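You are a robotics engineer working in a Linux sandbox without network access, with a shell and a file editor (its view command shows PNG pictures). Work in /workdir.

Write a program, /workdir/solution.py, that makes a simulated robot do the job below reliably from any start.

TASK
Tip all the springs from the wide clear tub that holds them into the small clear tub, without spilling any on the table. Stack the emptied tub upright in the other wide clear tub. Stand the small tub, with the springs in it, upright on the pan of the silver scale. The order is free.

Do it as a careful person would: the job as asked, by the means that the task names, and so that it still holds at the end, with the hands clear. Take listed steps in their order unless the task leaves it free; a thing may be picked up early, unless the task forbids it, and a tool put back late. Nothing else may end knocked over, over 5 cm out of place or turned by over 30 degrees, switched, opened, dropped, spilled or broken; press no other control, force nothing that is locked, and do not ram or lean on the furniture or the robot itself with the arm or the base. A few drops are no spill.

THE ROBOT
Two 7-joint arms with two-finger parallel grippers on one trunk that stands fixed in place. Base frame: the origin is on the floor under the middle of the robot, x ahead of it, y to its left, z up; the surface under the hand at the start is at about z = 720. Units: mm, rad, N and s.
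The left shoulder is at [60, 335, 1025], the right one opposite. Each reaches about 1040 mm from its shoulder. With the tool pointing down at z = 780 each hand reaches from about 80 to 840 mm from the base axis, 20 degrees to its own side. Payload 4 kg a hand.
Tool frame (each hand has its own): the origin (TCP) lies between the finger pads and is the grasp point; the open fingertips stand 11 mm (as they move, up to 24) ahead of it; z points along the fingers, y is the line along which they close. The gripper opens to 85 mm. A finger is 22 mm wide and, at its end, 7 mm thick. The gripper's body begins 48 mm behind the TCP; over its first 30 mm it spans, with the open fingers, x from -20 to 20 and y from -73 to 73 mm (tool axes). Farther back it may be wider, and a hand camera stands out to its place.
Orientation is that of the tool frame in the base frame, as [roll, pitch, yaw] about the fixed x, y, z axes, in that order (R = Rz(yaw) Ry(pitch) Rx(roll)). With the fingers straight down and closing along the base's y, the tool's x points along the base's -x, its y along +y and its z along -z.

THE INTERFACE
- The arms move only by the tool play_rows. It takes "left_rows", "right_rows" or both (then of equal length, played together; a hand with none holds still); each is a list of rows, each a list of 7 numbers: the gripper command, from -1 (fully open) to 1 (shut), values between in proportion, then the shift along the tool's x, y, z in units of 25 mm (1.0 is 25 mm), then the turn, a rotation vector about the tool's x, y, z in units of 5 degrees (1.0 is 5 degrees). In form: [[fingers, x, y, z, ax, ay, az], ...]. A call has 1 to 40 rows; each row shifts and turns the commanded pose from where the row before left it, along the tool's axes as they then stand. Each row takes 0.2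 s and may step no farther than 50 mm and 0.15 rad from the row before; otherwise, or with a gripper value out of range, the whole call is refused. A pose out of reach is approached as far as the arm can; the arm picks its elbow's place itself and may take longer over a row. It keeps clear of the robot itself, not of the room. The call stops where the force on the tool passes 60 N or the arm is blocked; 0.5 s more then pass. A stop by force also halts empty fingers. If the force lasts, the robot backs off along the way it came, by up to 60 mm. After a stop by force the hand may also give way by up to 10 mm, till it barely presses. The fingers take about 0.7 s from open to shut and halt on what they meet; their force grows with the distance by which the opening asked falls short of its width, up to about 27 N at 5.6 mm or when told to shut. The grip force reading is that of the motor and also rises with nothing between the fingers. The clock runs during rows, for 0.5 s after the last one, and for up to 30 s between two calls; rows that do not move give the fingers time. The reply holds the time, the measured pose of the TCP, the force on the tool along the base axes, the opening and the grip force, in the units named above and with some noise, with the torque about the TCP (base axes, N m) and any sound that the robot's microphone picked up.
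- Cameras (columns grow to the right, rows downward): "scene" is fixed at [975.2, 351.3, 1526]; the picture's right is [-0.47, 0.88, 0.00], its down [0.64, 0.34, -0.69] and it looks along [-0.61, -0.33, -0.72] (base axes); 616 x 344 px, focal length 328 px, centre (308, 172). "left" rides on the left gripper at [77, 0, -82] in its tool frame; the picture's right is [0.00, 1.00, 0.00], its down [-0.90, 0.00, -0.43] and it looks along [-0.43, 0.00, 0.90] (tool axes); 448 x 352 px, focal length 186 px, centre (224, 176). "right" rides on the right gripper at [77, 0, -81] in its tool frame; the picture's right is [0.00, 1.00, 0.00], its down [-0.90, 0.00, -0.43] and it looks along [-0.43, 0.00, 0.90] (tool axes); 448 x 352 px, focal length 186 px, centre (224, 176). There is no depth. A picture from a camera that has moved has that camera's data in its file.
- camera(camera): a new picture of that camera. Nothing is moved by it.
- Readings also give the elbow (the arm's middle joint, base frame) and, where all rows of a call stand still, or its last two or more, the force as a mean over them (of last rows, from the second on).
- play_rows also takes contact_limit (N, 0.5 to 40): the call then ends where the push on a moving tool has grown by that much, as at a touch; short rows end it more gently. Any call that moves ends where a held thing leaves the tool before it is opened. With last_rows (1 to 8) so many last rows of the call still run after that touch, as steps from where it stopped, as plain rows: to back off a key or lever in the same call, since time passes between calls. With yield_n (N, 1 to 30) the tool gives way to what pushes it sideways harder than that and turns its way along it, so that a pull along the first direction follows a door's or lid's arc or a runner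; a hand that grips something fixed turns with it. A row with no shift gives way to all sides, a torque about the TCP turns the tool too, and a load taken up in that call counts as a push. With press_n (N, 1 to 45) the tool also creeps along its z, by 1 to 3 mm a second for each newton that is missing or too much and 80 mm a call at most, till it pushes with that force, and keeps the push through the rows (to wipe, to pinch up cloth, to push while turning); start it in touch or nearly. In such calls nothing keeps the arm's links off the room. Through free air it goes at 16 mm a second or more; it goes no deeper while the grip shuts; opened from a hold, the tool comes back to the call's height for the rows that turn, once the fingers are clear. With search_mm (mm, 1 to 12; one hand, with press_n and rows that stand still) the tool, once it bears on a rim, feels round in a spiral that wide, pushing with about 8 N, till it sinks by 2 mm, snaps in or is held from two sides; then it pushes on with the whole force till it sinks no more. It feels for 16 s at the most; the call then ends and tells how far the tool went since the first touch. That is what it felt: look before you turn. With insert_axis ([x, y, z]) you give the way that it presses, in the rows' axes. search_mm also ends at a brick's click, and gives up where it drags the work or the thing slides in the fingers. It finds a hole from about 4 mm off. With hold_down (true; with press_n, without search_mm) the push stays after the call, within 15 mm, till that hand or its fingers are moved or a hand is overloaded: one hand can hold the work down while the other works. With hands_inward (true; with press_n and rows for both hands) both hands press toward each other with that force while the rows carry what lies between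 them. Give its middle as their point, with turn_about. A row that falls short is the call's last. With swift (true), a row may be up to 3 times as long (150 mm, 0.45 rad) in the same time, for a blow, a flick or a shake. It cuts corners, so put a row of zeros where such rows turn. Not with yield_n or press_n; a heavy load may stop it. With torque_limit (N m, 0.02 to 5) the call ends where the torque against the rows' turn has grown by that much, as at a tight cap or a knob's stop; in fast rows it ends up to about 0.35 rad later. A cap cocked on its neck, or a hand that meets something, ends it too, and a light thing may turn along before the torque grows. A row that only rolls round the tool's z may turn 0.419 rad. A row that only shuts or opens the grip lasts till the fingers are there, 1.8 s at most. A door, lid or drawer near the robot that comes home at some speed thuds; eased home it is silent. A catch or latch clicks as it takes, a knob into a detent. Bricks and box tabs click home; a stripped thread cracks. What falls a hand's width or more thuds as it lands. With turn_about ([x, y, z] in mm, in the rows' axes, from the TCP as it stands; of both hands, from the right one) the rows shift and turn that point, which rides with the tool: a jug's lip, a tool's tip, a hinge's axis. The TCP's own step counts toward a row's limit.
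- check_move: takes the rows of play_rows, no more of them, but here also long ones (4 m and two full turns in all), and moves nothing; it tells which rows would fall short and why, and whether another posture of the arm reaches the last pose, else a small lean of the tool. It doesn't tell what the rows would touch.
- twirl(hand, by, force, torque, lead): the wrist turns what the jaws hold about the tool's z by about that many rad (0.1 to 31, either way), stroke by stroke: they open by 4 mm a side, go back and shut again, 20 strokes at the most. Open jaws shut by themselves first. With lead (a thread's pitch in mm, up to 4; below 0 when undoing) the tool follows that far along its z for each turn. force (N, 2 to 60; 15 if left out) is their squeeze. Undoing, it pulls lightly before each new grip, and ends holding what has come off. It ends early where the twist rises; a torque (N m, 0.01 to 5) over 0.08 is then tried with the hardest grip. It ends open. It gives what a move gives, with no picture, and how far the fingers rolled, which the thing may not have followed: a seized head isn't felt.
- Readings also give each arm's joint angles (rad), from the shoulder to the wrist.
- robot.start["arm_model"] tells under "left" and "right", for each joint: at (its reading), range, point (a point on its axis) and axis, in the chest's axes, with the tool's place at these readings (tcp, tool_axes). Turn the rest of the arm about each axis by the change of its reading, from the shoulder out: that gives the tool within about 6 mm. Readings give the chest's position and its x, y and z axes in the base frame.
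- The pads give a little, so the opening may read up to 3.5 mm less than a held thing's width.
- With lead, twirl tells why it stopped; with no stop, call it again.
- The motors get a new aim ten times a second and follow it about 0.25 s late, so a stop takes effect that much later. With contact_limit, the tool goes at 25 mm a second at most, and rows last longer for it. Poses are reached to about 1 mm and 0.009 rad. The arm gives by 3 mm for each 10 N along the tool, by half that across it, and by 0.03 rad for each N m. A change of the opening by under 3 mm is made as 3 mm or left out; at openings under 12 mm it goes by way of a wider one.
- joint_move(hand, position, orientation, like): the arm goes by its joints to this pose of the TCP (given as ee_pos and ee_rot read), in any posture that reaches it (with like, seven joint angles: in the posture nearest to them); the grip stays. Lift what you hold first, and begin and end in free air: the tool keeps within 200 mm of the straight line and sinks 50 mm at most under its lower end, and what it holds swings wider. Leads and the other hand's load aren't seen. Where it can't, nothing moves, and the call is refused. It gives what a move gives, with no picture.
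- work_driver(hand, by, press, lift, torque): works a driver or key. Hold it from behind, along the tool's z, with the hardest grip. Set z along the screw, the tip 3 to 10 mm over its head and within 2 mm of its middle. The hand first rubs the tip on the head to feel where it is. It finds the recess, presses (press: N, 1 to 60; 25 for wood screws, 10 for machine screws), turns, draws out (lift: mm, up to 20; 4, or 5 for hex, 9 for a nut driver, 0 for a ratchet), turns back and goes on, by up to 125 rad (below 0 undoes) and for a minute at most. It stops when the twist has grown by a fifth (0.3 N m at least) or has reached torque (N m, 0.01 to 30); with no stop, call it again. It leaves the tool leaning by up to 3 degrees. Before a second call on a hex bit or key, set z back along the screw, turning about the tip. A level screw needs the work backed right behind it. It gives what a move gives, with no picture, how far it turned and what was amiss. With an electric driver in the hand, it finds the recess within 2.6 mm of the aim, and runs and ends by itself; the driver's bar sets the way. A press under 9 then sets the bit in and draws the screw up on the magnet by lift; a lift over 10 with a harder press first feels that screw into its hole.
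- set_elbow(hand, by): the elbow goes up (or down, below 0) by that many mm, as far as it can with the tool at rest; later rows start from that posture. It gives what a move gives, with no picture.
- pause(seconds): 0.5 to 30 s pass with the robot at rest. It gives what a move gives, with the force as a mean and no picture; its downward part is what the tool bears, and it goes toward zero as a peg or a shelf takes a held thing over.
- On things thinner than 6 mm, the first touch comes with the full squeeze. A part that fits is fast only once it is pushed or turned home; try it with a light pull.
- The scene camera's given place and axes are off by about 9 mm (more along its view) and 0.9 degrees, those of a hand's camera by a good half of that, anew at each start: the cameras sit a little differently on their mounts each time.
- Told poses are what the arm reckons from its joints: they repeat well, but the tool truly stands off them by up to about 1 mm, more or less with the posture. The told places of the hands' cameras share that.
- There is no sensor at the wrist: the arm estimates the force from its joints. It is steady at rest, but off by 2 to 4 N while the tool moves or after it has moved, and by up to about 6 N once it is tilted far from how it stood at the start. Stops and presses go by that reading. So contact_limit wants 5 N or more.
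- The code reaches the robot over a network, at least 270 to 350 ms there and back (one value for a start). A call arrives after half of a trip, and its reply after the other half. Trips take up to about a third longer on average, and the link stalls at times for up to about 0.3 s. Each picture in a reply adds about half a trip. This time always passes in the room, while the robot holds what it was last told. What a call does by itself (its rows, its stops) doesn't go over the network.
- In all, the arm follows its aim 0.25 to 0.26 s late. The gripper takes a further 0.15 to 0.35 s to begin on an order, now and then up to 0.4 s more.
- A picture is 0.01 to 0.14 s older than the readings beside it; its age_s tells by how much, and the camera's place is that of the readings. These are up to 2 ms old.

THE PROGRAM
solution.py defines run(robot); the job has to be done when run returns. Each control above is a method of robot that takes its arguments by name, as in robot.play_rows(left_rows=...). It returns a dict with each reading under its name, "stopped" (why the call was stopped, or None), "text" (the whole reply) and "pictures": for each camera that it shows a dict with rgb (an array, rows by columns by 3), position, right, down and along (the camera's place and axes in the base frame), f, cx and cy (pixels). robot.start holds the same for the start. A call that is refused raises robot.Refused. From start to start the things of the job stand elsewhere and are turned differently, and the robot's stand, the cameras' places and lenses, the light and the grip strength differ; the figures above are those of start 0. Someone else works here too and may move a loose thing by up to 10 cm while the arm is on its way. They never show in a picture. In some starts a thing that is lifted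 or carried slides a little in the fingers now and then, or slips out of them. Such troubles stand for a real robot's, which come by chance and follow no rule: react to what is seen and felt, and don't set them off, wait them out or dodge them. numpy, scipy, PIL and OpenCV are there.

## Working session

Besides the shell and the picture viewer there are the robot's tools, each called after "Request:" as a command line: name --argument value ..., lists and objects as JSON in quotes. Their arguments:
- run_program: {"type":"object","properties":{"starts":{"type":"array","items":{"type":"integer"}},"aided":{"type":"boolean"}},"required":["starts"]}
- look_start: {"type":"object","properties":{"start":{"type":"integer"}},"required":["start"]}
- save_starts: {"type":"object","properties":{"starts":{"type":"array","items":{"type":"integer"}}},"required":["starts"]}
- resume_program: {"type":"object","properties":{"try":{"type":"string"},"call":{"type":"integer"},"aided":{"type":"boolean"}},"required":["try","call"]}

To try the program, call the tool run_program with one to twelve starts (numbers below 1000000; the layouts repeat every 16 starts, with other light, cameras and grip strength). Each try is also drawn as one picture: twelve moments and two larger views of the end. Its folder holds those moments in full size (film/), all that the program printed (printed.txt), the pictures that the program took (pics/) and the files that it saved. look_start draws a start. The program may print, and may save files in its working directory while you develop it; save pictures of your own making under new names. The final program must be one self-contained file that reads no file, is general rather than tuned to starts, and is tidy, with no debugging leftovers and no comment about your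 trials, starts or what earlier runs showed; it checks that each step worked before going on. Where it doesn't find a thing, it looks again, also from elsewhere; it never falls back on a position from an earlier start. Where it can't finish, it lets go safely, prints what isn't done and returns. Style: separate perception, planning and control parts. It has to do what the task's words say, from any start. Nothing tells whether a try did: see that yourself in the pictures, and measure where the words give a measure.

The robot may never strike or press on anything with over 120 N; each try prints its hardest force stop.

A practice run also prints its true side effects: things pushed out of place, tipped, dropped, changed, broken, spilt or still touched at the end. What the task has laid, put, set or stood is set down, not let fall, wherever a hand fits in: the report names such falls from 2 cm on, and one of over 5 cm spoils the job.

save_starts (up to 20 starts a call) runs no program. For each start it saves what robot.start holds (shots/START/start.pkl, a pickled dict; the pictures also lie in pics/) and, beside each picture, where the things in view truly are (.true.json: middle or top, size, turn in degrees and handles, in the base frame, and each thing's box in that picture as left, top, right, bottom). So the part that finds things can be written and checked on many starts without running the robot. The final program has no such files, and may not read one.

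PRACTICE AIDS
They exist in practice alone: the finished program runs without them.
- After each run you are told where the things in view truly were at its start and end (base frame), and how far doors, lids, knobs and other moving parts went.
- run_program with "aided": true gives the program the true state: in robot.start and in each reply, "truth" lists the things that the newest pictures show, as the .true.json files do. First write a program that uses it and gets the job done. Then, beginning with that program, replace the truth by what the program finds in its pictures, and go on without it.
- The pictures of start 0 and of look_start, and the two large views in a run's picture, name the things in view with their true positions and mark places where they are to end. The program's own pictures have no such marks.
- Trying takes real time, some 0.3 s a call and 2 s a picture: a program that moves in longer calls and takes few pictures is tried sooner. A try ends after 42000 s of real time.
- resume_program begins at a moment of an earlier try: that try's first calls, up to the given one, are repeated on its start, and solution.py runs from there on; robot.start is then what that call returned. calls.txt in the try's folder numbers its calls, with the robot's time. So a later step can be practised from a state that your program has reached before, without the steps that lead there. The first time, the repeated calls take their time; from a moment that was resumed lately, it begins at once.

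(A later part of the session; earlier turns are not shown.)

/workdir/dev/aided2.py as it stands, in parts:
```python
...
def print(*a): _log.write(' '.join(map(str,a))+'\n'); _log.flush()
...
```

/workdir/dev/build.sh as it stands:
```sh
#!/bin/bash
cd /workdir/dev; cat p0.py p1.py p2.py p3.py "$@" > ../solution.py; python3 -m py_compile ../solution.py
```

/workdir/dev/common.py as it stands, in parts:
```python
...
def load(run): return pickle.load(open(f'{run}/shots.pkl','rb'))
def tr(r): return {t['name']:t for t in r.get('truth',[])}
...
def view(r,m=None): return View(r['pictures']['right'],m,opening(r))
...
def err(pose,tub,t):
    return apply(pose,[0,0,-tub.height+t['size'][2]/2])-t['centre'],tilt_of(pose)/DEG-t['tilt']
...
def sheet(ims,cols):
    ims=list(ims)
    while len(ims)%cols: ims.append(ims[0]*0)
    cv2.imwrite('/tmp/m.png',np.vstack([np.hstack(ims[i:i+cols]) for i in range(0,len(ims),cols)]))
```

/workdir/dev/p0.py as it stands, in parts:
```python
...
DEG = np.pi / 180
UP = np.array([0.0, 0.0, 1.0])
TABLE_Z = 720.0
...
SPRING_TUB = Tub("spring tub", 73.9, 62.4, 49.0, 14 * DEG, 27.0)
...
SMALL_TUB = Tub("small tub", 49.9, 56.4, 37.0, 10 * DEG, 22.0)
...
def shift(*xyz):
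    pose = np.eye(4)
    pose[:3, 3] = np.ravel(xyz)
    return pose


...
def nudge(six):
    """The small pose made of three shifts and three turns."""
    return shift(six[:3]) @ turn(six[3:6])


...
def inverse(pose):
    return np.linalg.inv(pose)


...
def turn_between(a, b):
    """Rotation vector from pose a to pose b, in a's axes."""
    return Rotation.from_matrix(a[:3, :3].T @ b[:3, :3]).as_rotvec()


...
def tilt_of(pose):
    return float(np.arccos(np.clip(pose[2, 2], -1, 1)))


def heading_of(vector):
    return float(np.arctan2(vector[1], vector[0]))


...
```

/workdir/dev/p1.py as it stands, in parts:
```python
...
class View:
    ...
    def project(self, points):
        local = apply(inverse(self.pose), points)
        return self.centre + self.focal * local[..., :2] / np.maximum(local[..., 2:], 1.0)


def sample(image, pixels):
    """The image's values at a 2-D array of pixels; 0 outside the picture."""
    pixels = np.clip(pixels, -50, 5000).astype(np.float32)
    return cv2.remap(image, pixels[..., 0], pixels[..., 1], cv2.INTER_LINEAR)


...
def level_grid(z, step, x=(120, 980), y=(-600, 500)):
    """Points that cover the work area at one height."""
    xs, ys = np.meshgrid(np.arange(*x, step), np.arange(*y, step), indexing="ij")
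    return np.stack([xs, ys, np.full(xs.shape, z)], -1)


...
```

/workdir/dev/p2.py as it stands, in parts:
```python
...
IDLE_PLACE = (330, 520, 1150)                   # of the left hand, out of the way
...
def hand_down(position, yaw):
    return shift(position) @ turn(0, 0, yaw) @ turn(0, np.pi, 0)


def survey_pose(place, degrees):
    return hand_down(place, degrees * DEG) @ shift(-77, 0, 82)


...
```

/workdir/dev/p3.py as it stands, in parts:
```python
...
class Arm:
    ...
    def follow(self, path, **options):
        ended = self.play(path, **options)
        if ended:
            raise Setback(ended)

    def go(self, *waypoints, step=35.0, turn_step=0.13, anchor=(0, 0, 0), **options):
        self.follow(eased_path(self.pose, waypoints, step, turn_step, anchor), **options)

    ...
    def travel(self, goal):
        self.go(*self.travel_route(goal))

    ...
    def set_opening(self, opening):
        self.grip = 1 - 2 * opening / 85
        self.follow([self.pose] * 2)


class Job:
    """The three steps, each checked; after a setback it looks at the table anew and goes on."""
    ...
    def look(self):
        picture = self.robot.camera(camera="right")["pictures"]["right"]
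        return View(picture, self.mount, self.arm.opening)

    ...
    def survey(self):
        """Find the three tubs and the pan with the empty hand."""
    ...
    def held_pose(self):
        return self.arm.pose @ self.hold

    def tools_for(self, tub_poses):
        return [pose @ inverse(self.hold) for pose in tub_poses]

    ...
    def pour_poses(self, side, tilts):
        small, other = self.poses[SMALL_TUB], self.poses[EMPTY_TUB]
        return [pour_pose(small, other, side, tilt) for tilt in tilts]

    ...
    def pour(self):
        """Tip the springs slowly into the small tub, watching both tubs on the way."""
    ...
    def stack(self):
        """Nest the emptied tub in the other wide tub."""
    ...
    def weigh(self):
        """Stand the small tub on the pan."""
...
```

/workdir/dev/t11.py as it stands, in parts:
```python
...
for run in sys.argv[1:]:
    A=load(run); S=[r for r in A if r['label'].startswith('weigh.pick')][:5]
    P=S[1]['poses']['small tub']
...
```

View /tmp/m.png

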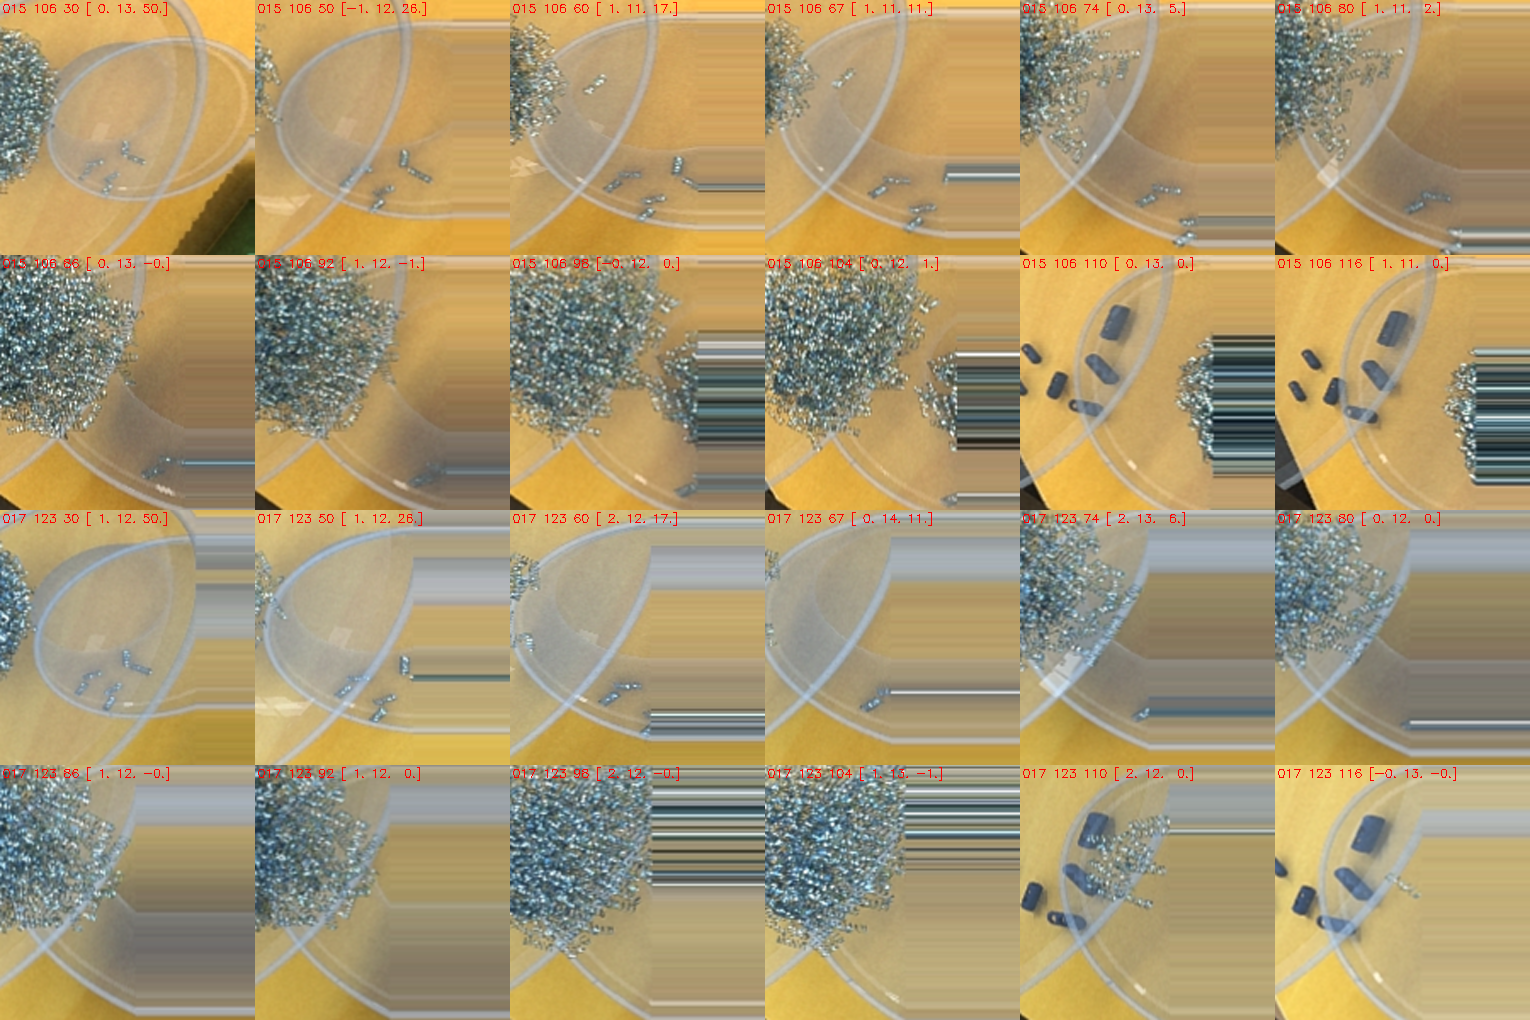

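```bash
cd /workdir/dev && cat > t13.py <<'E'
from common import *
for run in sys.argv[1:]:
    A=load(run); S=[r for r in A if r['label'].startswith('pour.check_hold')]
    out=[];ar=[];prev=None;ch=[]
    for r in S:
        v=view(r,r['mount']); T=v.told@r['c2t']@r['hold']; t=tr(r)
        tl=tilt_of(T)/DEG
        if tl>45:
            if prev is not None: ch.append(int(np.abs(v.springs-prev).sum()/100))
            prev=v.springs
        if 95<tl<112 and 'clear spring tub' in t and 'small packing tub' in t:
            lat=T[:3,1]; fw=np.cross(lat,UP)
            d=np.array(t['clear spring tub']['centre'])-t['small packing tub']['centre']
            e,_=err(T,SPRING_TUB,t['clear spring tub']); e2,_=err(r['poses']['small tub'],SMALL_TUB,t['small packing tub'])
            out.append([d@lat,e@lat,e2@lat,heading_of(fw)/DEG])
    if out: print(run[8:],np.mean(out,0).round(1),ch)
E
python3 t13.py ../runs/013* ../runs/014* ../runs/015* ../runs/017* ../runs/018* 2>&1 | cut -c1-150
```

```text
013_start22 [ 1.2  0.1 -0.8 87.4] [44, 12, 22, 13, 60, 13, 48, 15, 70, 15, 19, 13, 9, 7]
013_start24 [ 0.1  0.8  0.4 81.6] [62, 14, 25, 14, 71, 12, 52, 19, 64, 12, 21, 14, 14, 11]
013_start27 [-3.6  0.5 -0.  89.9] [22, 13, 36, 7, 32, 8, 39, 17, 75, 9, 26, 2, 3, 4]
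013_start29 [-4.8 -0.2 -1.  97.2] [38, 16, 31, 15, 53, 10, 65, 18, 46, 11, 16, 58, 21, 13, 15, 13, 15, 11, 12, 11, 9, 10, 10, 7, 4, 5]
013_start32 [-0.8 -0.2 -0.7 99.7] [39, 22, 46, 36, 15, 45, 15, 88, 21, 37, 11, 11, 11, 11]
013_start33 [-3.4 -0.4 -1.2 95.6] [54, 16, 20, 12, 65, 11, 38, 19, 88, 13, 13, 9, 7, 6]
013_start34 [-3.1  0.6  0.2 95.4] [32, 15, 38, 14, 44, 11, 54, 22, 74, 19, 33, 13, 9, 10]
013_start35 [-3.6 -0.4 -1.  96.3] [54, 16, 24, 13, 74, 14, 45, 16, 63, 12, 14, 5, 3, 2]
013_start36 [-2.4  0.5  0.6 95.5] [30, 16, 32, 14, 53, 6, 22, 11, 72, 8, 15, 5, 2, 2]
013_start37 [ 0.7  2.1  1.3 83.9] [55, 11, 14, 36, 12, 48, 8, 73, 20, 23, 13, 9, 9, 10]
013_start38 [ 1.2 -0.1 -0.7 87.5] [38, 14, 24, 11, 31, 18, 52, 22, 52, 16, 11, 3, 3, 6]
013_start39 [-4.   0.1 -0.9 90.3] [55, 14, 24, 13, 56, 10, 55, 26, 76, 16, 19, 64, 23, 19, 14, 13, 18, 19, 19, 19, 15, 16, 15, 15, 11, 7]
014_start40 [ 0.1 -1.2 -1.6 81.3] [55, 19, 12, 42, 15, 44, 16, 83, 24, 35, 21, 18, 16, 13]
014_start41 [-0.7 -0.5 -1.  83.6] [63, 16, 22, 11, 59, 13, 48, 16, 65, 16, 11, 11, 13, 12]
014_start42 [-0.4 -0.3 -0.8 93.6] [33, 16, 25, 10, 59, 10, 44, 11, 54, 14, 16, 6, 5, 6]
014_start43 [-0.1  0.9  0.4 89.9] [53, 13, 31, 12, 54, 9, 31, 13, 84, 14, 19, 11, 7, 7]
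014_start44 [ 0.2  0.6 -0.  95.8] [57, 16, 36, 15, 45, 12, 41, 19, 81, 18, 32, 13, 10, 11]
014_start45 [-0.9 -0.3 -0.8 96.6] [29, 13, 39, 12, 44, 11, 42, 18, 75, 14, 24, 11, 9, 8]
014_start46 [-0.6 -1.1 -1.3 90.1] [22, 21, 18, 58, 16, 31, 17, 76, 19, 19, 5, 3, 3, 3]
014_start47 [-1.8 -1.2 -1.7 89.9] [47, 8, 14, 8, 52, 6, 47, 16, 47, 10, 20, 5, 3, 7]
014_start48 [-0.2  0.6  0.3 99.8] [32, 19, 47, 15, 50, 10, 37, 15, 61, 17, 24, 7, 6, 6]
014_start49 [-1.7 -0.8 -2.  95.6] [46, 18, 36, 15, 37, 9, 47, 10, 66, 3, 2, 3, 2, 4]
014_start50 [-0.3  0.6 -0.1 95.7] [39, 15, 42, 15, 39, 12, 42, 14, 73, 8, 15, 7, 4, 4]
014_start55 [-1.4  2.2  0.4 90.2] [32, 15, 31, 9, 38, 8, 45, 21, 54, 6, 8, 3, 1, 3]
015_start100 [-1.  -0.8 -1.5 95.7] [35, 16, 39, 18, 53, 11, 46, 19, 67, 11, 17, 9, 7, 6]
015_start101 [-0.1  0.4 -0.3 83.9] [33, 15, 27, 11, 25, 11, 46, 14, 39, 2, 1, 1, 2, 1]
015_start102 [-0.1 -0.1 -0.5 87.2] [46, 11, 52, 12, 40, 14, 50, 19, 78, 14, 18, 16, 14, 10]
015_start103 [ 0.9 -0.4 -0.2 90.5] [31, 8, 19, 9, 32, 12, 52, 11, 51, 11, 23, 4, 3, 5]
015_start104 [ 1.6  0.1  0.1 81.6] [42, 12, 29, 44, 13, 45, 11, 64, 10, 31, 8, 10, 15, 14]
015_start105 [-0.4 -0.8 -1.4 83.8] [63, 13, 22, 35, 13, 64, 13, 72, 15, 30, 11, 14, 13, 9]
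015_start106 [-1.7  0.1 -0.8 93.4] [29, 13, 31, 10, 39, 11, 42, 13, 39, 3, 5, 2, 1, 3]
015_start107 [-1.2  0.2 -0.9 89.9] [52, 18, 37, 10, 62, 11, 47, 20, 77, 13, 20, 13, 7, 9]
015_start108 [ 0.4 -0.5 -0.7 95.9] [50, 19, 28, 13, 52, 8, 33, 11, 56, 13, 13, 4, 2, 4]
015_start109 [-0.8 -1.3 -2.  96.9] [29, 18, 42, 15, 49, 35, 10, 61, 16, 41, 12, 10, 6, 8]
015_start110 [-0.7  0.3 -0.7 90.1] [30, 14, 46, 11, 33, 11, 52, 12, 54, 5, 6, 6, 6, 6]
015_start111 [-1.5 -0.5 -1.6 90. ] [61, 14, 19, 47, 10, 30, 14, 73, 24, 40, 15, 14, 8, 9]
017_start120 [-0.8 -0.1 -0.5 81.3] [49, 9, 18, 10, 51, 11, 35, 11, 78, 9, 17, 10, 11, 10]
017_start121 [ 0.6  0.2 -0.4 83.7] [58, 16, 15, 27, 12, 55, 10, 68, 17, 29, 13, 13, 12, 12]
017_start122 [-0.  -0.6 -1.  93.6] [26, 18, 39, 11, 36, 9, 44, 14, 69, 12, 19, 7, 5, 5]
017_start123 [-2.  -1.3 -1.6 89.9] [29, 22, 94, 13, 24, 13, 61, 17, 78, 17, 14, 17, 12, 6]
017_start124 [ 0.5 -0.5 -0.9 95.8] [44, 20, 15, 45, 12, 48, 17, 61, 20, 46, 27, 12, 10, 11]
017_start125 [ 0.3 -0.4 -1.1 96.8] [39, 16, 27, 15, 60, 12, 40, 15, 62, 20, 30, 12, 7, 7]
017_start126 [-0.4 -0.1 -0.7 90.1] [25, 18, 59, 11, 26, 14, 67, 18, 50, 20, 30, 13, 10, 12]
017_start127 [-1.1 -0.  -0.9 90. ] [45, 11, 21, 11, 8, 58, 6, 75, 16, 10, 13, 4, 3, 5]
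018_start128 [  0.1  -0.   -0.4 100. ] [34, 14, 29, 12, 47, 11, 50, 16, 66, 10, 13, 6, 4, 2]
018_start129 [-0.6  0.5 -0.6 95.9] [57, 22, 21, 47, 16, 63, 22, 75, 22, 34, 12, 12, 8, 6]
018_start130 [-0.3  0.1 -0.5 95.9] [31, 19, 24, 11, 47, 8, 24, 7, 70, 11, 18, 4, 1, 1]
018_start131 [-1.  -0.9 -1.7 96. ] [44, 11, 23, 9, 50, 6, 40, 11, 48, 10, 9, 2, 1, 2]
018_start132 [ 0.6  0.2 -0.2 96. ] [22, 13, 26, 8, 50, 9, 20, 6, 62, 11, 20, 5, 2, 3]
018_start133 [ 0.3  0.2  0.1 83.8] [20, 9, 55, 11, 33, 15, 53, 15, 55, 18, 19, 13, 13, 11]
018_start134 [ 0.6 -0.1 -0.4 87.4] [46, 12, 30, 14, 42, 14, 53, 14, 73, 11, 12, 8, 8, 8]
018_start135 [-0.4  0.3 -0.4 90.4] [31, 28, 16, 29, 11, 46, 9, 60, 16, 21, 4, 3, 3, 4]
```

```bash
cd /workdir/dev && mkdir -p bak2 && cp p?.py bak2/ && cat > e8.py <<'E'

JIG, SIDE_OFF = 6.0, 0.0
POUR_TILTS = np.array([30, 50, 62, 72, *range(80, 113, 4), 120, 128, 134, 140]) * DEG
_pp = pour_pose
def pour_pose(small, other, heading, tilt):
    return shift(0, 0, abs(SIDE_OFF) * 0.3) @ _pp(small, other, heading, tilt) @ shift(0, SIDE_OFF, 0)
def _tip(self, goal, step):
    side, tilt = self.pouring
    jig = JIG if 70 * DEG < tilt < goal < 113 * DEG else 0
    if jig: step = 0.2 * DEG
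    tilts = np.linspace(tilt, goal, int(np.ceil(abs(goal - tilt) / step)) + 2)
    path = self.tools_for(self.pour_poses(side, tilts))
    error = inverse(path[0]) @ self.arm.pose
    six = np.append(error[:3, 3], turn_between(path[0], self.arm.pose))
    fade = np.clip(1 - np.arange(len(path)) / min(5, len(path) - 1), 0, 1)
    path = [pose @ nudge(share * six) for pose, share in zip(path, fade)][1:]
    way = np.array([np.cos(side), np.sin(side), 0])
    path = [shift(way * jig * (-1) ** k) @ p for k, p in enumerate(path[:-1])] + path[-1:]
    try:
        self.arm.follow(path)
    finally:
        self.pouring = side, tilt_of(self.held_pose())
Job.tip = _tip
def experiment(job):
    job.idle_arm.go(hand_down(IDLE_PLACE, 45 * DEG))
    job.survey()
    was = job.poses[SMALL_TUB][:3, 3].copy()
    job.pour(); job.stack(); job.weigh()
    job.arm.travel(survey_pose((was[0] - 70, was[1], 930), 0))
    job.arm.set_opening(85)
    job.poses[SMALL_TUB] = shift(was)
    job.look()
E
./build.sh rec.py e8.py
cat > t12.py <<'E'
from common import *
ims=[]
for run in sys.argv[1:]:
    A=load(run); S=[r for r in A if r['label'].startswith('pour.check_hold')]
    row=[]
    for r in S:
        v=view(r,r['mount']); P=r['poses']['small tub']
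        T=v.told@r['c2t']@r['hold']
        if not 70<tilt_of(T)/DEG<122: continue
        im=v.rgb[60:290,258:,::-1].astype(np.uint8).copy()
        cv2.putText(im,run[8:].replace('_start',' ')+f' {tilt_of(T)/DEG:.0f}',(2,12),0,.4,(0,0,255)); row.append(im)
    row=row[-15:]
    r=A[-1]; v=view(r,r['mount']); c=r['poses']['small tub'][:3,3]
    g=level_grid(TABLE_Z,1.0,(c[0]-115,c[0]+114.5),(c[1]-95,c[1]+94.5))
    row.append(sample(v.rgb,v.project(g))[...,::-1].astype(np.uint8))
    while len(row)%8: row.append(row[0]*0)
    ims+=row
sheet(ims,8)
E
```

```text
(no output)
```

Request:
run_program --starts '[106,123]' --aided true

```text
start 106: the program ran to its end; ended at 233 s after 98 calls; force stops 0; side effects: none; picture: runs/021_start106/film.png
truly, at the start (base frame, mm): clear spring tub middle [272.0, 189.0, 751.0], turned 4.0 degrees; small packing tub middle [380.0, -138.0, 748.0], turned 180.0 degrees; empty clear tub middle [577.0, -224.0, 751.0], turned -67.0 degrees; small scale pan top [690.0, 2.0, 738.0], turned 180.0 degrees; cord lock barrel middle [401.0, 147.0, 725.0], turned 165.0 degrees; cord lock barrel middle [444.0, 189.0, 725.0], turned -124.0 degrees; cord lock barrel middle [463.0, 204.0, 725.0], turned -46.0 degrees; cord lock barrel middle [483.0, 203.0, 725.0], turned 14.0 degrees; cord lock barrel middle [363.0, -48.0, 725.0], turned -85.0 degrees; small scale tare button middle [635.0, 106.0, 739.0], slid to -0.0 (shut 0.0, open 2.0); cord lock barrel middle [495.0, 237.0, 731.0], turned 115.0 degrees; cord lock barrel middle [502.0, 276.0, 750.0], turned 127.0 degrees; cord lock barrel middle [521.0, 279.0, 752.0], turned -160.0 degrees; cord lock barrel middle [475.0, 236.0, 725.0], turned -37.0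 degrees; cord lock barrel middle [514.0, 254.0, 737.0], turned -25.0 degrees; cord lock barrel middle [290.0, 20.0, 725.0], turned 180.0 degrees
truly, at the end (base frame, mm): clear spring tub middle [578.0, -224.0, 777.0], turned -49.0 degrees; small packing tub middle [689.0, 2.0, 766.0], turned 177.0 degrees; empty clear tub middle [577.0, -224.0, 751.0], turned -67.0 degrees; small scale pan top [690.0, 2.0, 738.0], turned 180.0 degrees; steel spring middle [327.0, -151.0, 722.0], turned -144.0 degrees; steel spring middle [314.0, -148.0, 722.0], turned -104.0 degrees; steel spring middle [318.0, -166.0, 722.0], turned 55.0 degrees; steel spring middle [305.0, -168.0, 722.0], turned 83.0 degrees; cord lock barrel middle [363.0, -48.0, 725.0], turned -85.0 degrees; cord lock barrel middle [330.0, -56.0, 725.0], turned -5.0 degrees; cord lock barrel middle [297.0, -61.0, 725.0], turned -145.0 degrees; cord lock button middle [349.0, -281.0, 729.0], slid to -0.0 (shut 0.0, open 5.0); cord lock barrel middle [289.0, -26.0, 725.0], turned 93.0 degrees; finished cord lock middle [338.0, -285.0, 729.0], turned 108.0 degrees; cord lock plunger middle [453.0, 0.0, 723.0], turned 111.0 degrees; cord lock button middle [305.0, -291.0, 729.0], slid to -0.0 (shut 0.0, open 5.0)
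truly, parts that move: small scale tare button slides from 0 (shut) to 2 (open) mm: -0 at the start, -0 to -0 on the way, -0 at the end; cord lock button slides from 0 (shut) to 5 (open) mm: -0 at the start, -0 to -0 on the way, -0 at the end

start 123: the program ran to its end; ended at 243 s after 104 calls; force stops 0; side effects: none; picture: runs/021_start123/film.png
truly, at the start (base frame, mm): clear spring tub middle [334.0, 229.0, 751.0], turned -179.0 degrees; small packing tub middle [430.0, -138.0, 748.0], turned 180.0 degrees; empty clear tub middle [679.0, -220.0, 751.0], turned -91.0 degrees; small scale pan top [740.0, 2.0, 738.0], turned 180.0 degrees; cord lock barrel middle [451.0, 147.0, 725.0], turned 165.0 degrees; cord lock barrel middle [494.0, 189.0, 725.0], turned -124.0 degrees; cord lock barrel middle [513.0, 204.0, 725.0], turned -46.0 degrees; cord lock barrel middle [340.0, 20.0, 725.0], turned 180.0 degrees; cord lock barrel middle [533.0, 203.0, 725.0], turned 14.0 degrees; finished cord lock middle [388.0, -285.0, 729.0], turned 108.0 degrees; cord lock barrel middle [413.0, -48.0, 725.0], turned -85.0 degrees; finished cord lock middle [345.0, -285.0, 729.0], turned 62.0 degrees; cord lock barrel middle [545.0, 237.0, 731.0], turned 115.0 degrees; cord lock barrel middle [525.0, 236.0, 725.0], turned -37.0 degrees; green parts tray middle [345.0, -305.0, 737.0], turned -178.0 degrees; cord lock barrel middle [380.0, -56.0, 725.0], turned -5.0 degrees
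truly, at the end (base frame, mm): clear spring tub middle [681.0, -220.0, 776.0], turned 132.0 degrees; small packing tub middle [740.0, 1.0, 766.0], turned -177.0 degrees; empty clear tub middle [682.0, -220.0, 751.0], turned -91.0 degrees; small scale pan top [740.0, 2.0, 738.0], turned 180.0 degrees; steel spring middle [377.0, -151.0, 722.0], turned -144.0 degrees; steel spring middle [387.0, -176.0, 722.0], turned 167.0 degrees; steel spring middle [364.0, -148.0, 722.0], turned -104.0 degrees; steel spring middle [368.0, -166.0, 722.0], turned 55.0 degrees; steel spring middle [355.0, -168.0, 722.0], turned 83.0 degrees; cord lock barrel middle [413.0, -48.0, 725.0], turned -85.0 degrees; cord lock barrel middle [380.0, -56.0, 725.0], turned -5.0 degrees; cord lock barrel middle [347.0, -61.0, 725.0], turned -145.0 degrees; cord lock button middle [399.0, -281.0, 729.0], slid to -0.0 (shut 0.0, open 5.0); cord lock barrel middle [339.0, -26.0, 725.0], turned 93.0 degrees; finished cord lock middle [388.0, -285.0, 729.0], turned 108.0 degrees; cord lock plunger middle [503.0, 0.0, 723.0], turned 111.0 degrees
truly, parts that move: small scale tare button slides from 0 (shut) to 2 (open) mm: -0 at the start, -0 to -0 on the way, -0 at the end; cord lock button slides from 0 (shut) to 5 (open) mm: -0 at the start, -0 to -0 on the way, -0 at the end
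```

```bash
cd /workdir/dev && python3 t12.py ../runs/021*
```

```text
(no output)
```

View /tmp/m.png

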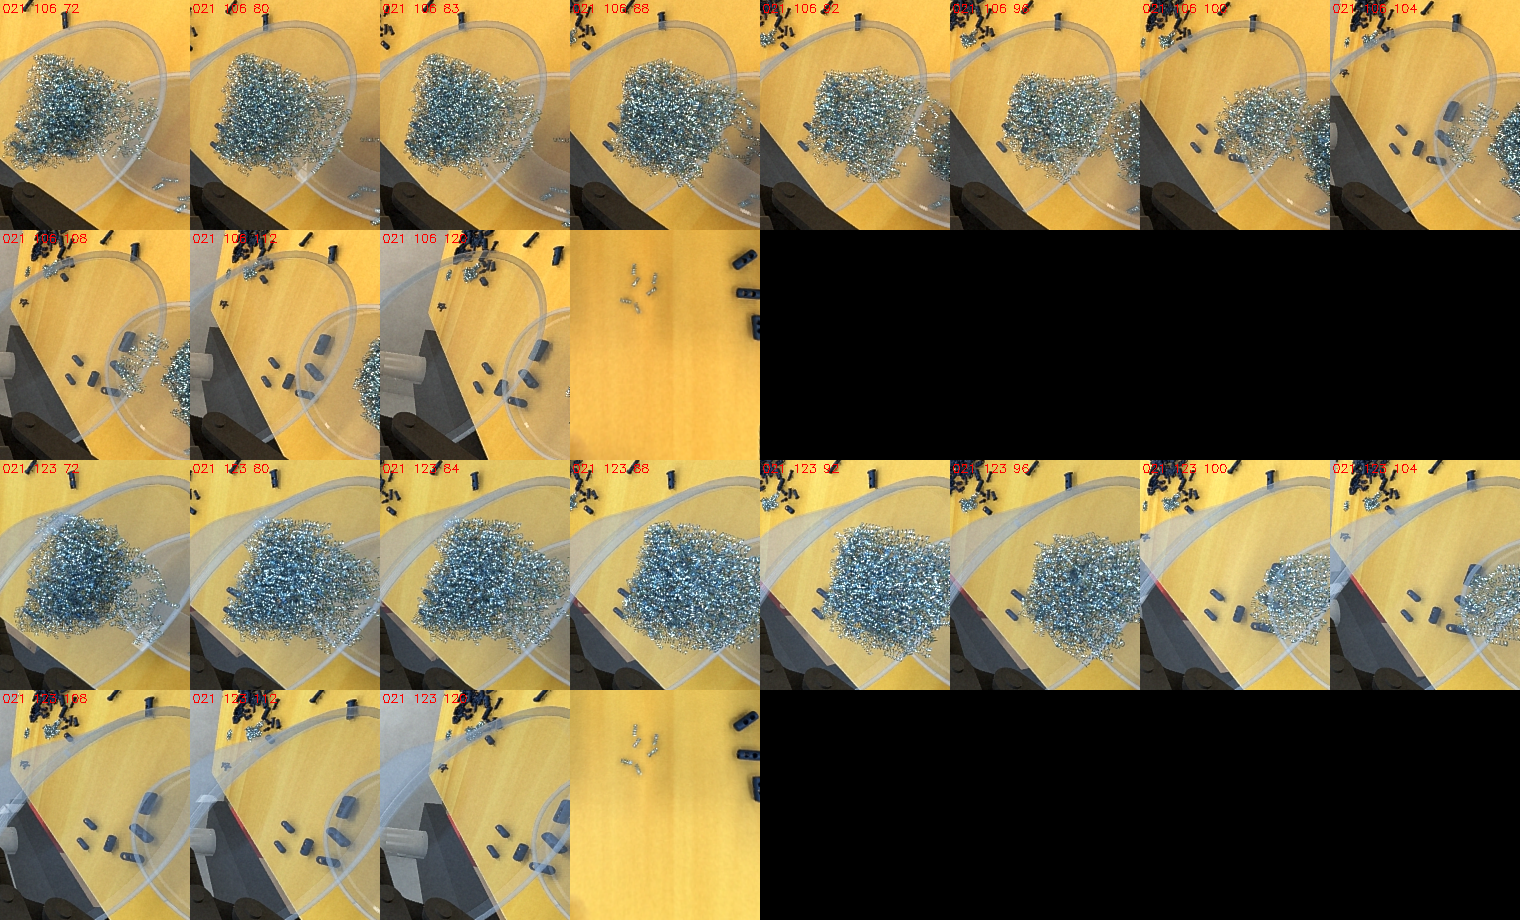

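```bash
cd /workdir/dev && sed -i 's/^JIG, SIDE_OFF = .*/JIG, SIDE_OFF = 6.0, -8.0/' e8.py && ./build.sh rec.py e8.py
cat > t14.py <<'E'
from common import *
ims=[]
for run in sys.argv[1:]:
    A=load(run); r=A[-1]; v=view(r,r['mount']); c=r['poses']['small tub'][:3,3]
    g=level_grid(TABLE_Z,1.0,(c[0]-95,c[0]+114.5),(c[1]-95,c[1]+94.5))
    im=sample(v.rgb,v.project(g))[...,::-1].astype(np.uint8).copy()
    cv2.putText(im,run[8:].replace('_start',' '),(2,12),0,.4,(0,0,255))
    S=[r for r in A if r['label']=='weigh.pick']; r=S[1] if len(S)!=4 else S[2]
    v=view(r,r['mount']); c=v.project(r['poses']['small tub'][:3,3])
    ims.append(np.vstack([im,cv2.getRectSubPix(v.rgb[...,::-1].astype(np.uint8),(190,150),(float(c[0]),float(c[1])))]))
sheet(ims,8)
E
```

```text
(no output)
```

Request:
run_program --starts '[106,123,36,43]' --aided true

```text
start 106: the program ran to its end; ended at 232 s after 98 calls; force stops 0; side effects: none; picture: runs/022_start106/film.png
truly, at the start (base frame, mm): clear spring tub middle [272.0, 189.0, 751.0], turned 4.0 degrees; small packing tub middle [380.0, -138.0, 748.0], turned 180.0 degrees; empty clear tub middle [577.0, -224.0, 751.0], turned -67.0 degrees; small scale pan top [690.0, 2.0, 738.0], turned 180.0 degrees; cord lock barrel middle [401.0, 147.0, 725.0], turned 165.0 degrees; cord lock barrel middle [444.0, 189.0, 725.0], turned -124.0 degrees; cord lock barrel middle [463.0, 204.0, 725.0], turned -46.0 degrees; cord lock barrel middle [483.0, 203.0, 725.0], turned 14.0 degrees; cord lock barrel middle [363.0, -48.0, 725.0], turned -85.0 degrees; small scale tare button middle [635.0, 106.0, 739.0], slid to -0.0 (shut 0.0, open 2.0); cord lock barrel middle [495.0, 237.0, 731.0], turned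 115.0 degrees; cord lock barrel middle [502.0, 276.0, 750.0], turned 127.0 degrees; cord lock barrel middle [521.0, 279.0, 752.0], turned -160.0 degrees; cord lock barrel middle [475.0, 236.0, 725.0], turned -37.0 degrees; cord lock barrel middle [514.0, 254.0, 737.0], turned -25.0 degrees; cord lock barrel middle [290.0, 20.0, 725.0], turned 180.0 degrees
truly, at the end (base frame, mm): clear spring tub middle [575.0, -224.0, 776.0], turned -47.0 degrees; small packing tub middle [689.0, 2.0, 766.0], turned 175.0 degrees; empty clear tub middle [575.0, -224.0, 751.0], turned -68.0 degrees; small scale pan top [690.0, 2.0, 738.0], turned 180.0 degrees; steel spring middle [327.0, -151.0, 722.0], turned -144.0 degrees; steel spring middle [337.0, -176.0, 722.0], turned 167.0 degrees; steel spring middle [314.0, -148.0, 722.0], turned -104.0 degrees; steel spring middle [318.0, -166.0, 722.0], turned 55.0 degrees; steel spring middle [305.0, -168.0, 722.0], turned 83.0 degrees; cord lock barrel middle [363.0, -48.0, 725.0], turned -85.0 degrees; cord lock barrel middle [330.0, -56.0, 725.0], turned -5.0 degrees; cord lock barrel middle [297.0, -61.0, 725.0], turned -145.0 degrees; cord lock button middle [349.0, -281.0, 729.0], slid to -0.0 (shut 0.0, open 5.0); cord lock barrel middle [289.0, -26.0, 725.0], turned 93.0 degrees; finished cord lock middle [338.0, -285.0, 729.0], turned 108.0 degrees; cord lock plunger middle [453.0, 0.0, 723.0], turned 111.0 degrees
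truly, parts that move: small scale tare button slides from 0 (shut) to 2 (open) mm: -0 at the start, -0 to -0 on the way, -0 at the end; cord lock button slides from 0 (shut) to 5 (open) mm: -0 at the start, -0 to -0 on the way, -0 at the end

start 123: the program ran to its end; ended at 223 s after 98 calls; force stops 0; side effects: none; picture: runs/022_start123/film.png
truly, at the start (base frame, mm): clear spring tub middle [334.0, 229.0, 751.0], turned -179.0 degrees; small packing tub middle [430.0, -138.0, 748.0], turned 180.0 degrees; empty clear tub middle [679.0, -220.0, 751.0], turned -91.0 degrees; small scale pan top [740.0, 2.0, 738.0], turned 180.0 degrees; cord lock barrel middle [451.0, 147.0, 725.0], turned 165.0 degrees; cord lock barrel middle [494.0, 189.0, 725.0], turned -124.0 degrees; cord lock barrel middle [513.0, 204.0, 725.0], turned -46.0 degrees; cord lock barrel middle [340.0, 20.0, 725.0], turned 180.0 degrees; cord lock barrel middle [533.0, 203.0, 725.0], turned 14.0 degrees; finished cord lock middle [388.0, -285.0, 729.0], turned 108.0 degrees; cord lock barrel middle [413.0, -48.0, 725.0], turned -85.0 degrees; finished cord lock middle [345.0, -285.0, 729.0], turned 62.0 degrees; cord lock barrel middle [545.0, 237.0, 731.0], turned 115.0 degrees; cord lock barrel middle [525.0, 236.0, 725.0], turned -37.0 degrees; green parts tray middle [345.0, -305.0, 737.0], turned -178.0 degrees; cord lock barrel middle [380.0, -56.0, 725.0], turned -5.0 degrees
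truly, at the end (base frame, mm): clear spring tub middle [682.0, -220.0, 775.0], turned 133.0 degrees; small packing tub middle [740.0, 1.0, 766.0], turned 178.0 degrees; empty clear tub middle [681.0, -221.0, 751.0], turned -92.0 degrees; small scale pan top [740.0, 2.0, 738.0], turned 180.0 degrees; steel spring middle [394.0, -165.0, 722.0], turned 110.0 degrees; steel spring middle [377.0, -151.0, 722.0], turned -144.0 degrees; steel spring middle [387.0, -176.0, 722.0], turned 167.0 degrees; steel spring middle [364.0, -148.0, 722.0], turned -104.0 degrees; steel spring middle [368.0, -166.0, 722.0], turned 55.0 degrees; steel spring middle [355.0, -168.0, 722.0], turned 83.0 degrees; cord lock barrel middle [413.0, -48.0, 725.0], turned -85.0 degrees; cord lock barrel middle [380.0, -56.0, 725.0], turned -5.0 degrees; cord lock barrel middle [347.0, -61.0, 725.0], turned -145.0 degrees; cord lock button middle [399.0, -281.0, 729.0], slid to -0.0 (shut 0.0, open 5.0); cord lock barrel middle [339.0, -26.0, 725.0], turned 93.0 degrees; finished cord lock middle [388.0, -285.0, 729.0], turned 108.0 degrees
truly, parts that move: small scale tare button slides from 0 (shut) to 2 (open) mm: -0 at the start, -0 to -0 on the way, -0 at the end; cord lock button slides from 0 (shut) to 5 (open) mm: -0 at the start, -0 to -0 on the way, -0 at the end

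start 36: the program ran to its end; ended at 217 s after 98 calls; force stops 0; side effects: none; picture: runs/022_start36/film.png
truly, at the start (base frame, mm): clear spring tub middle [316.0, 236.0, 751.0], turned 68.0 degrees; small packing tub middle [430.0, -87.0, 748.0], turned -180.0 degrees; empty clear tub middle [664.0, -131.0, 751.0], turned -2.0 degrees; small scale pan top [740.0, 52.0, 738.0], turned -180.0 degrees; cord lock barrel middle [451.0, 197.0, 725.0], turned 165.0 degrees; cord lock barrel middle [494.0, 239.0, 725.0], turned -123.0 degrees; cord lock barrel middle [340.0, 70.0, 725.0], turned -180.0 degrees; cord lock barrel middle [413.0, 2.0, 725.0], turned -85.0 degrees; cord lock barrel middle [513.0, 254.0, 725.0], turned -46.0 degrees; cord lock barrel middle [380.0, -6.0, 725.0], turned -5.0 degrees; cord lock barrel middle [339.0, 24.0, 725.0], turned 93.0 degrees; cord lock barrel middle [533.0, 253.0, 725.0], turned 14.0 degrees; cord lock barrel middle [300.0, 70.0, 725.0], turned -180.0 degrees; finished cord lock middle [388.0, -235.0, 729.0], turned 108.0 degrees; cord lock barrel middle [347.0, -10.0, 725.0], turned -145.0 degrees; cord lock barrel middle [545.0, 287.0, 731.0], turned 115.0 degrees
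truly, at the end (base frame, mm): clear spring tub middle [666.0, -130.0, 775.0], turned 21.0 degrees; small packing tub middle [735.0, 50.0, 766.0], turned 177.0 degrees; empty clear tub middle [666.0, -130.0, 751.0], turned -1.0 degrees; small scale pan top [740.0, 52.0, 738.0], turned -180.0 degrees; steel spring middle [355.0, -118.0, 722.0], turned 83.0 degrees; cord lock barrel middle [413.0, 2.0, 725.0], turned -85.0 degrees; cord lock barrel middle [380.0, -6.0, 725.0], turned -5.0 degrees; cord lock barrel middle [347.0, -10.0, 725.0], turned -145.0 degrees; cord lock button middle [399.0, -231.0, 729.0], slid to -0.0 (shut 0.0, open 5.0); cord lock barrel middle [339.0, 24.0, 725.0], turned 93.0 degrees; finished cord lock middle [388.0, -235.0, 729.0], turned 108.0 degrees; cord lock plunger middle [503.0, 50.0, 723.0], turned 111.0 degrees; cord lock button middle [355.0, -241.0, 729.0], slid to -0.0 (shut 0.0, open 5.0); finished cord lock middle [345.0, -235.0, 729.0], turned 62.0 degrees; cord lock barrel middle [340.0, 70.0, 725.0], turned -180.0 degrees; green parts tray middle [345.0, -255.0, 737.0], turned -178.0 degrees
truly, parts that move: small scale tare button slides from 0 (shut) to 2 (open) mm: -0 at the start, -0 to -0 on the way, -0 at the end; cord lock button slides from 0 (shut) to 5 (open) mm: -0 at the start, -0 to -0 on the way, -0 at the end

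start 43: the program ran to its end; ended at 219 s after 98 calls; force stops 0; side effects: none; picture: runs/022_start43/film.png
truly, at the start (base frame, mm): clear spring tub middle [334.0, 229.0, 751.0], turned -179.0 degrees; small packing tub middle [430.0, -137.0, 748.0], turned -180.0 degrees; empty clear tub middle [679.0, -220.0, 751.0], turned -91.0 degrees; small scale pan top [740.0, 2.0, 738.0], turned 180.0 degrees; cord lock barrel middle [451.0, 147.0, 725.0], turned 165.0 degrees; cord lock barrel middle [494.0, 189.0, 725.0], turned -123.0 degrees; cord lock barrel middle [340.0, 20.0, 725.0], turned -180.0 degrees; cord lock barrel middle [513.0, 204.0, 725.0], turned -46.0 degrees; finished cord lock middle [388.0, -285.0, 729.0], turned 108.0 degrees; cord lock barrel middle [413.0, -48.0, 725.0], turned -85.0 degrees; cord lock barrel middle [533.0, 203.0, 725.0], turned 14.0 degrees; finished cord lock middle [345.0, -285.0, 729.0], turned 62.0 degrees; green parts tray middle [345.0, -305.0, 737.0], turned -178.0 degrees; cord lock barrel middle [380.0, -56.0, 725.0], turned -5.0 degrees; finished cord lock middle [388.0, -325.0, 729.0], turned 77.0 degrees; cord lock barrel middle [339.0, -26.0, 725.0], turned 93.0 degrees
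truly, at the end (base frame, mm): clear spring tub middle [679.0, -220.0, 775.0], turned 133.0 degrees; small packing tub middle [739.0, 0.0, 766.0], turned 178.0 degrees; empty clear tub middle [679.0, -220.0, 751.0], turned -92.0 degrees; small scale pan top [740.0, 2.0, 738.0], turned 180.0 degrees; steel spring middle [377.0, -151.0, 722.0], turned -144.0 degrees; steel spring middle [387.0, -176.0, 722.0], turned 167.0 degrees; steel spring middle [365.0, -148.0, 722.0], turned -104.0 degrees; steel spring middle [368.0, -166.0, 722.0], turned 55.0 degrees; steel spring middle [355.0, -168.0, 722.0], turned 83.0 degrees; cord lock barrel middle [413.0, -48.0, 725.0], turned -85.0 degrees; cord lock barrel middle [380.0, -56.0, 725.0], turned -5.0 degrees; cord lock barrel middle [347.0, -60.0, 725.0], turned -145.0 degrees; cord lock button middle [399.0, -281.0, 729.0], slid to -0.0 (shut 0.0, open 5.0); cord lock barrel middle [339.0, -26.0, 725.0], turned 93.0 degrees; finished cord lock middle [388.0, -285.0, 729.0], turned 108.0 degrees; cord lock plunger middle [503.0, 0.0, 723.0], turned 111.0 degrees
truly, parts that move: small scale tare button slides from 0 (shut) to 2 (open) mm: -0 at the start, -0 to -0 on the way, -0 at the end; cord lock button slides from 0 (shut) to 5 (open) mm: -0 at the start, -0 to -0 on the way, -0 at the end
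```

```bash
cd /workdir/dev && sed -i 's/^JIG, SIDE_OFF = .*/JIG, SIDE_OFF = 0.0, -8.0/' e8.py && ./build.sh rec.py e8.py
```

```text
(no output)
```

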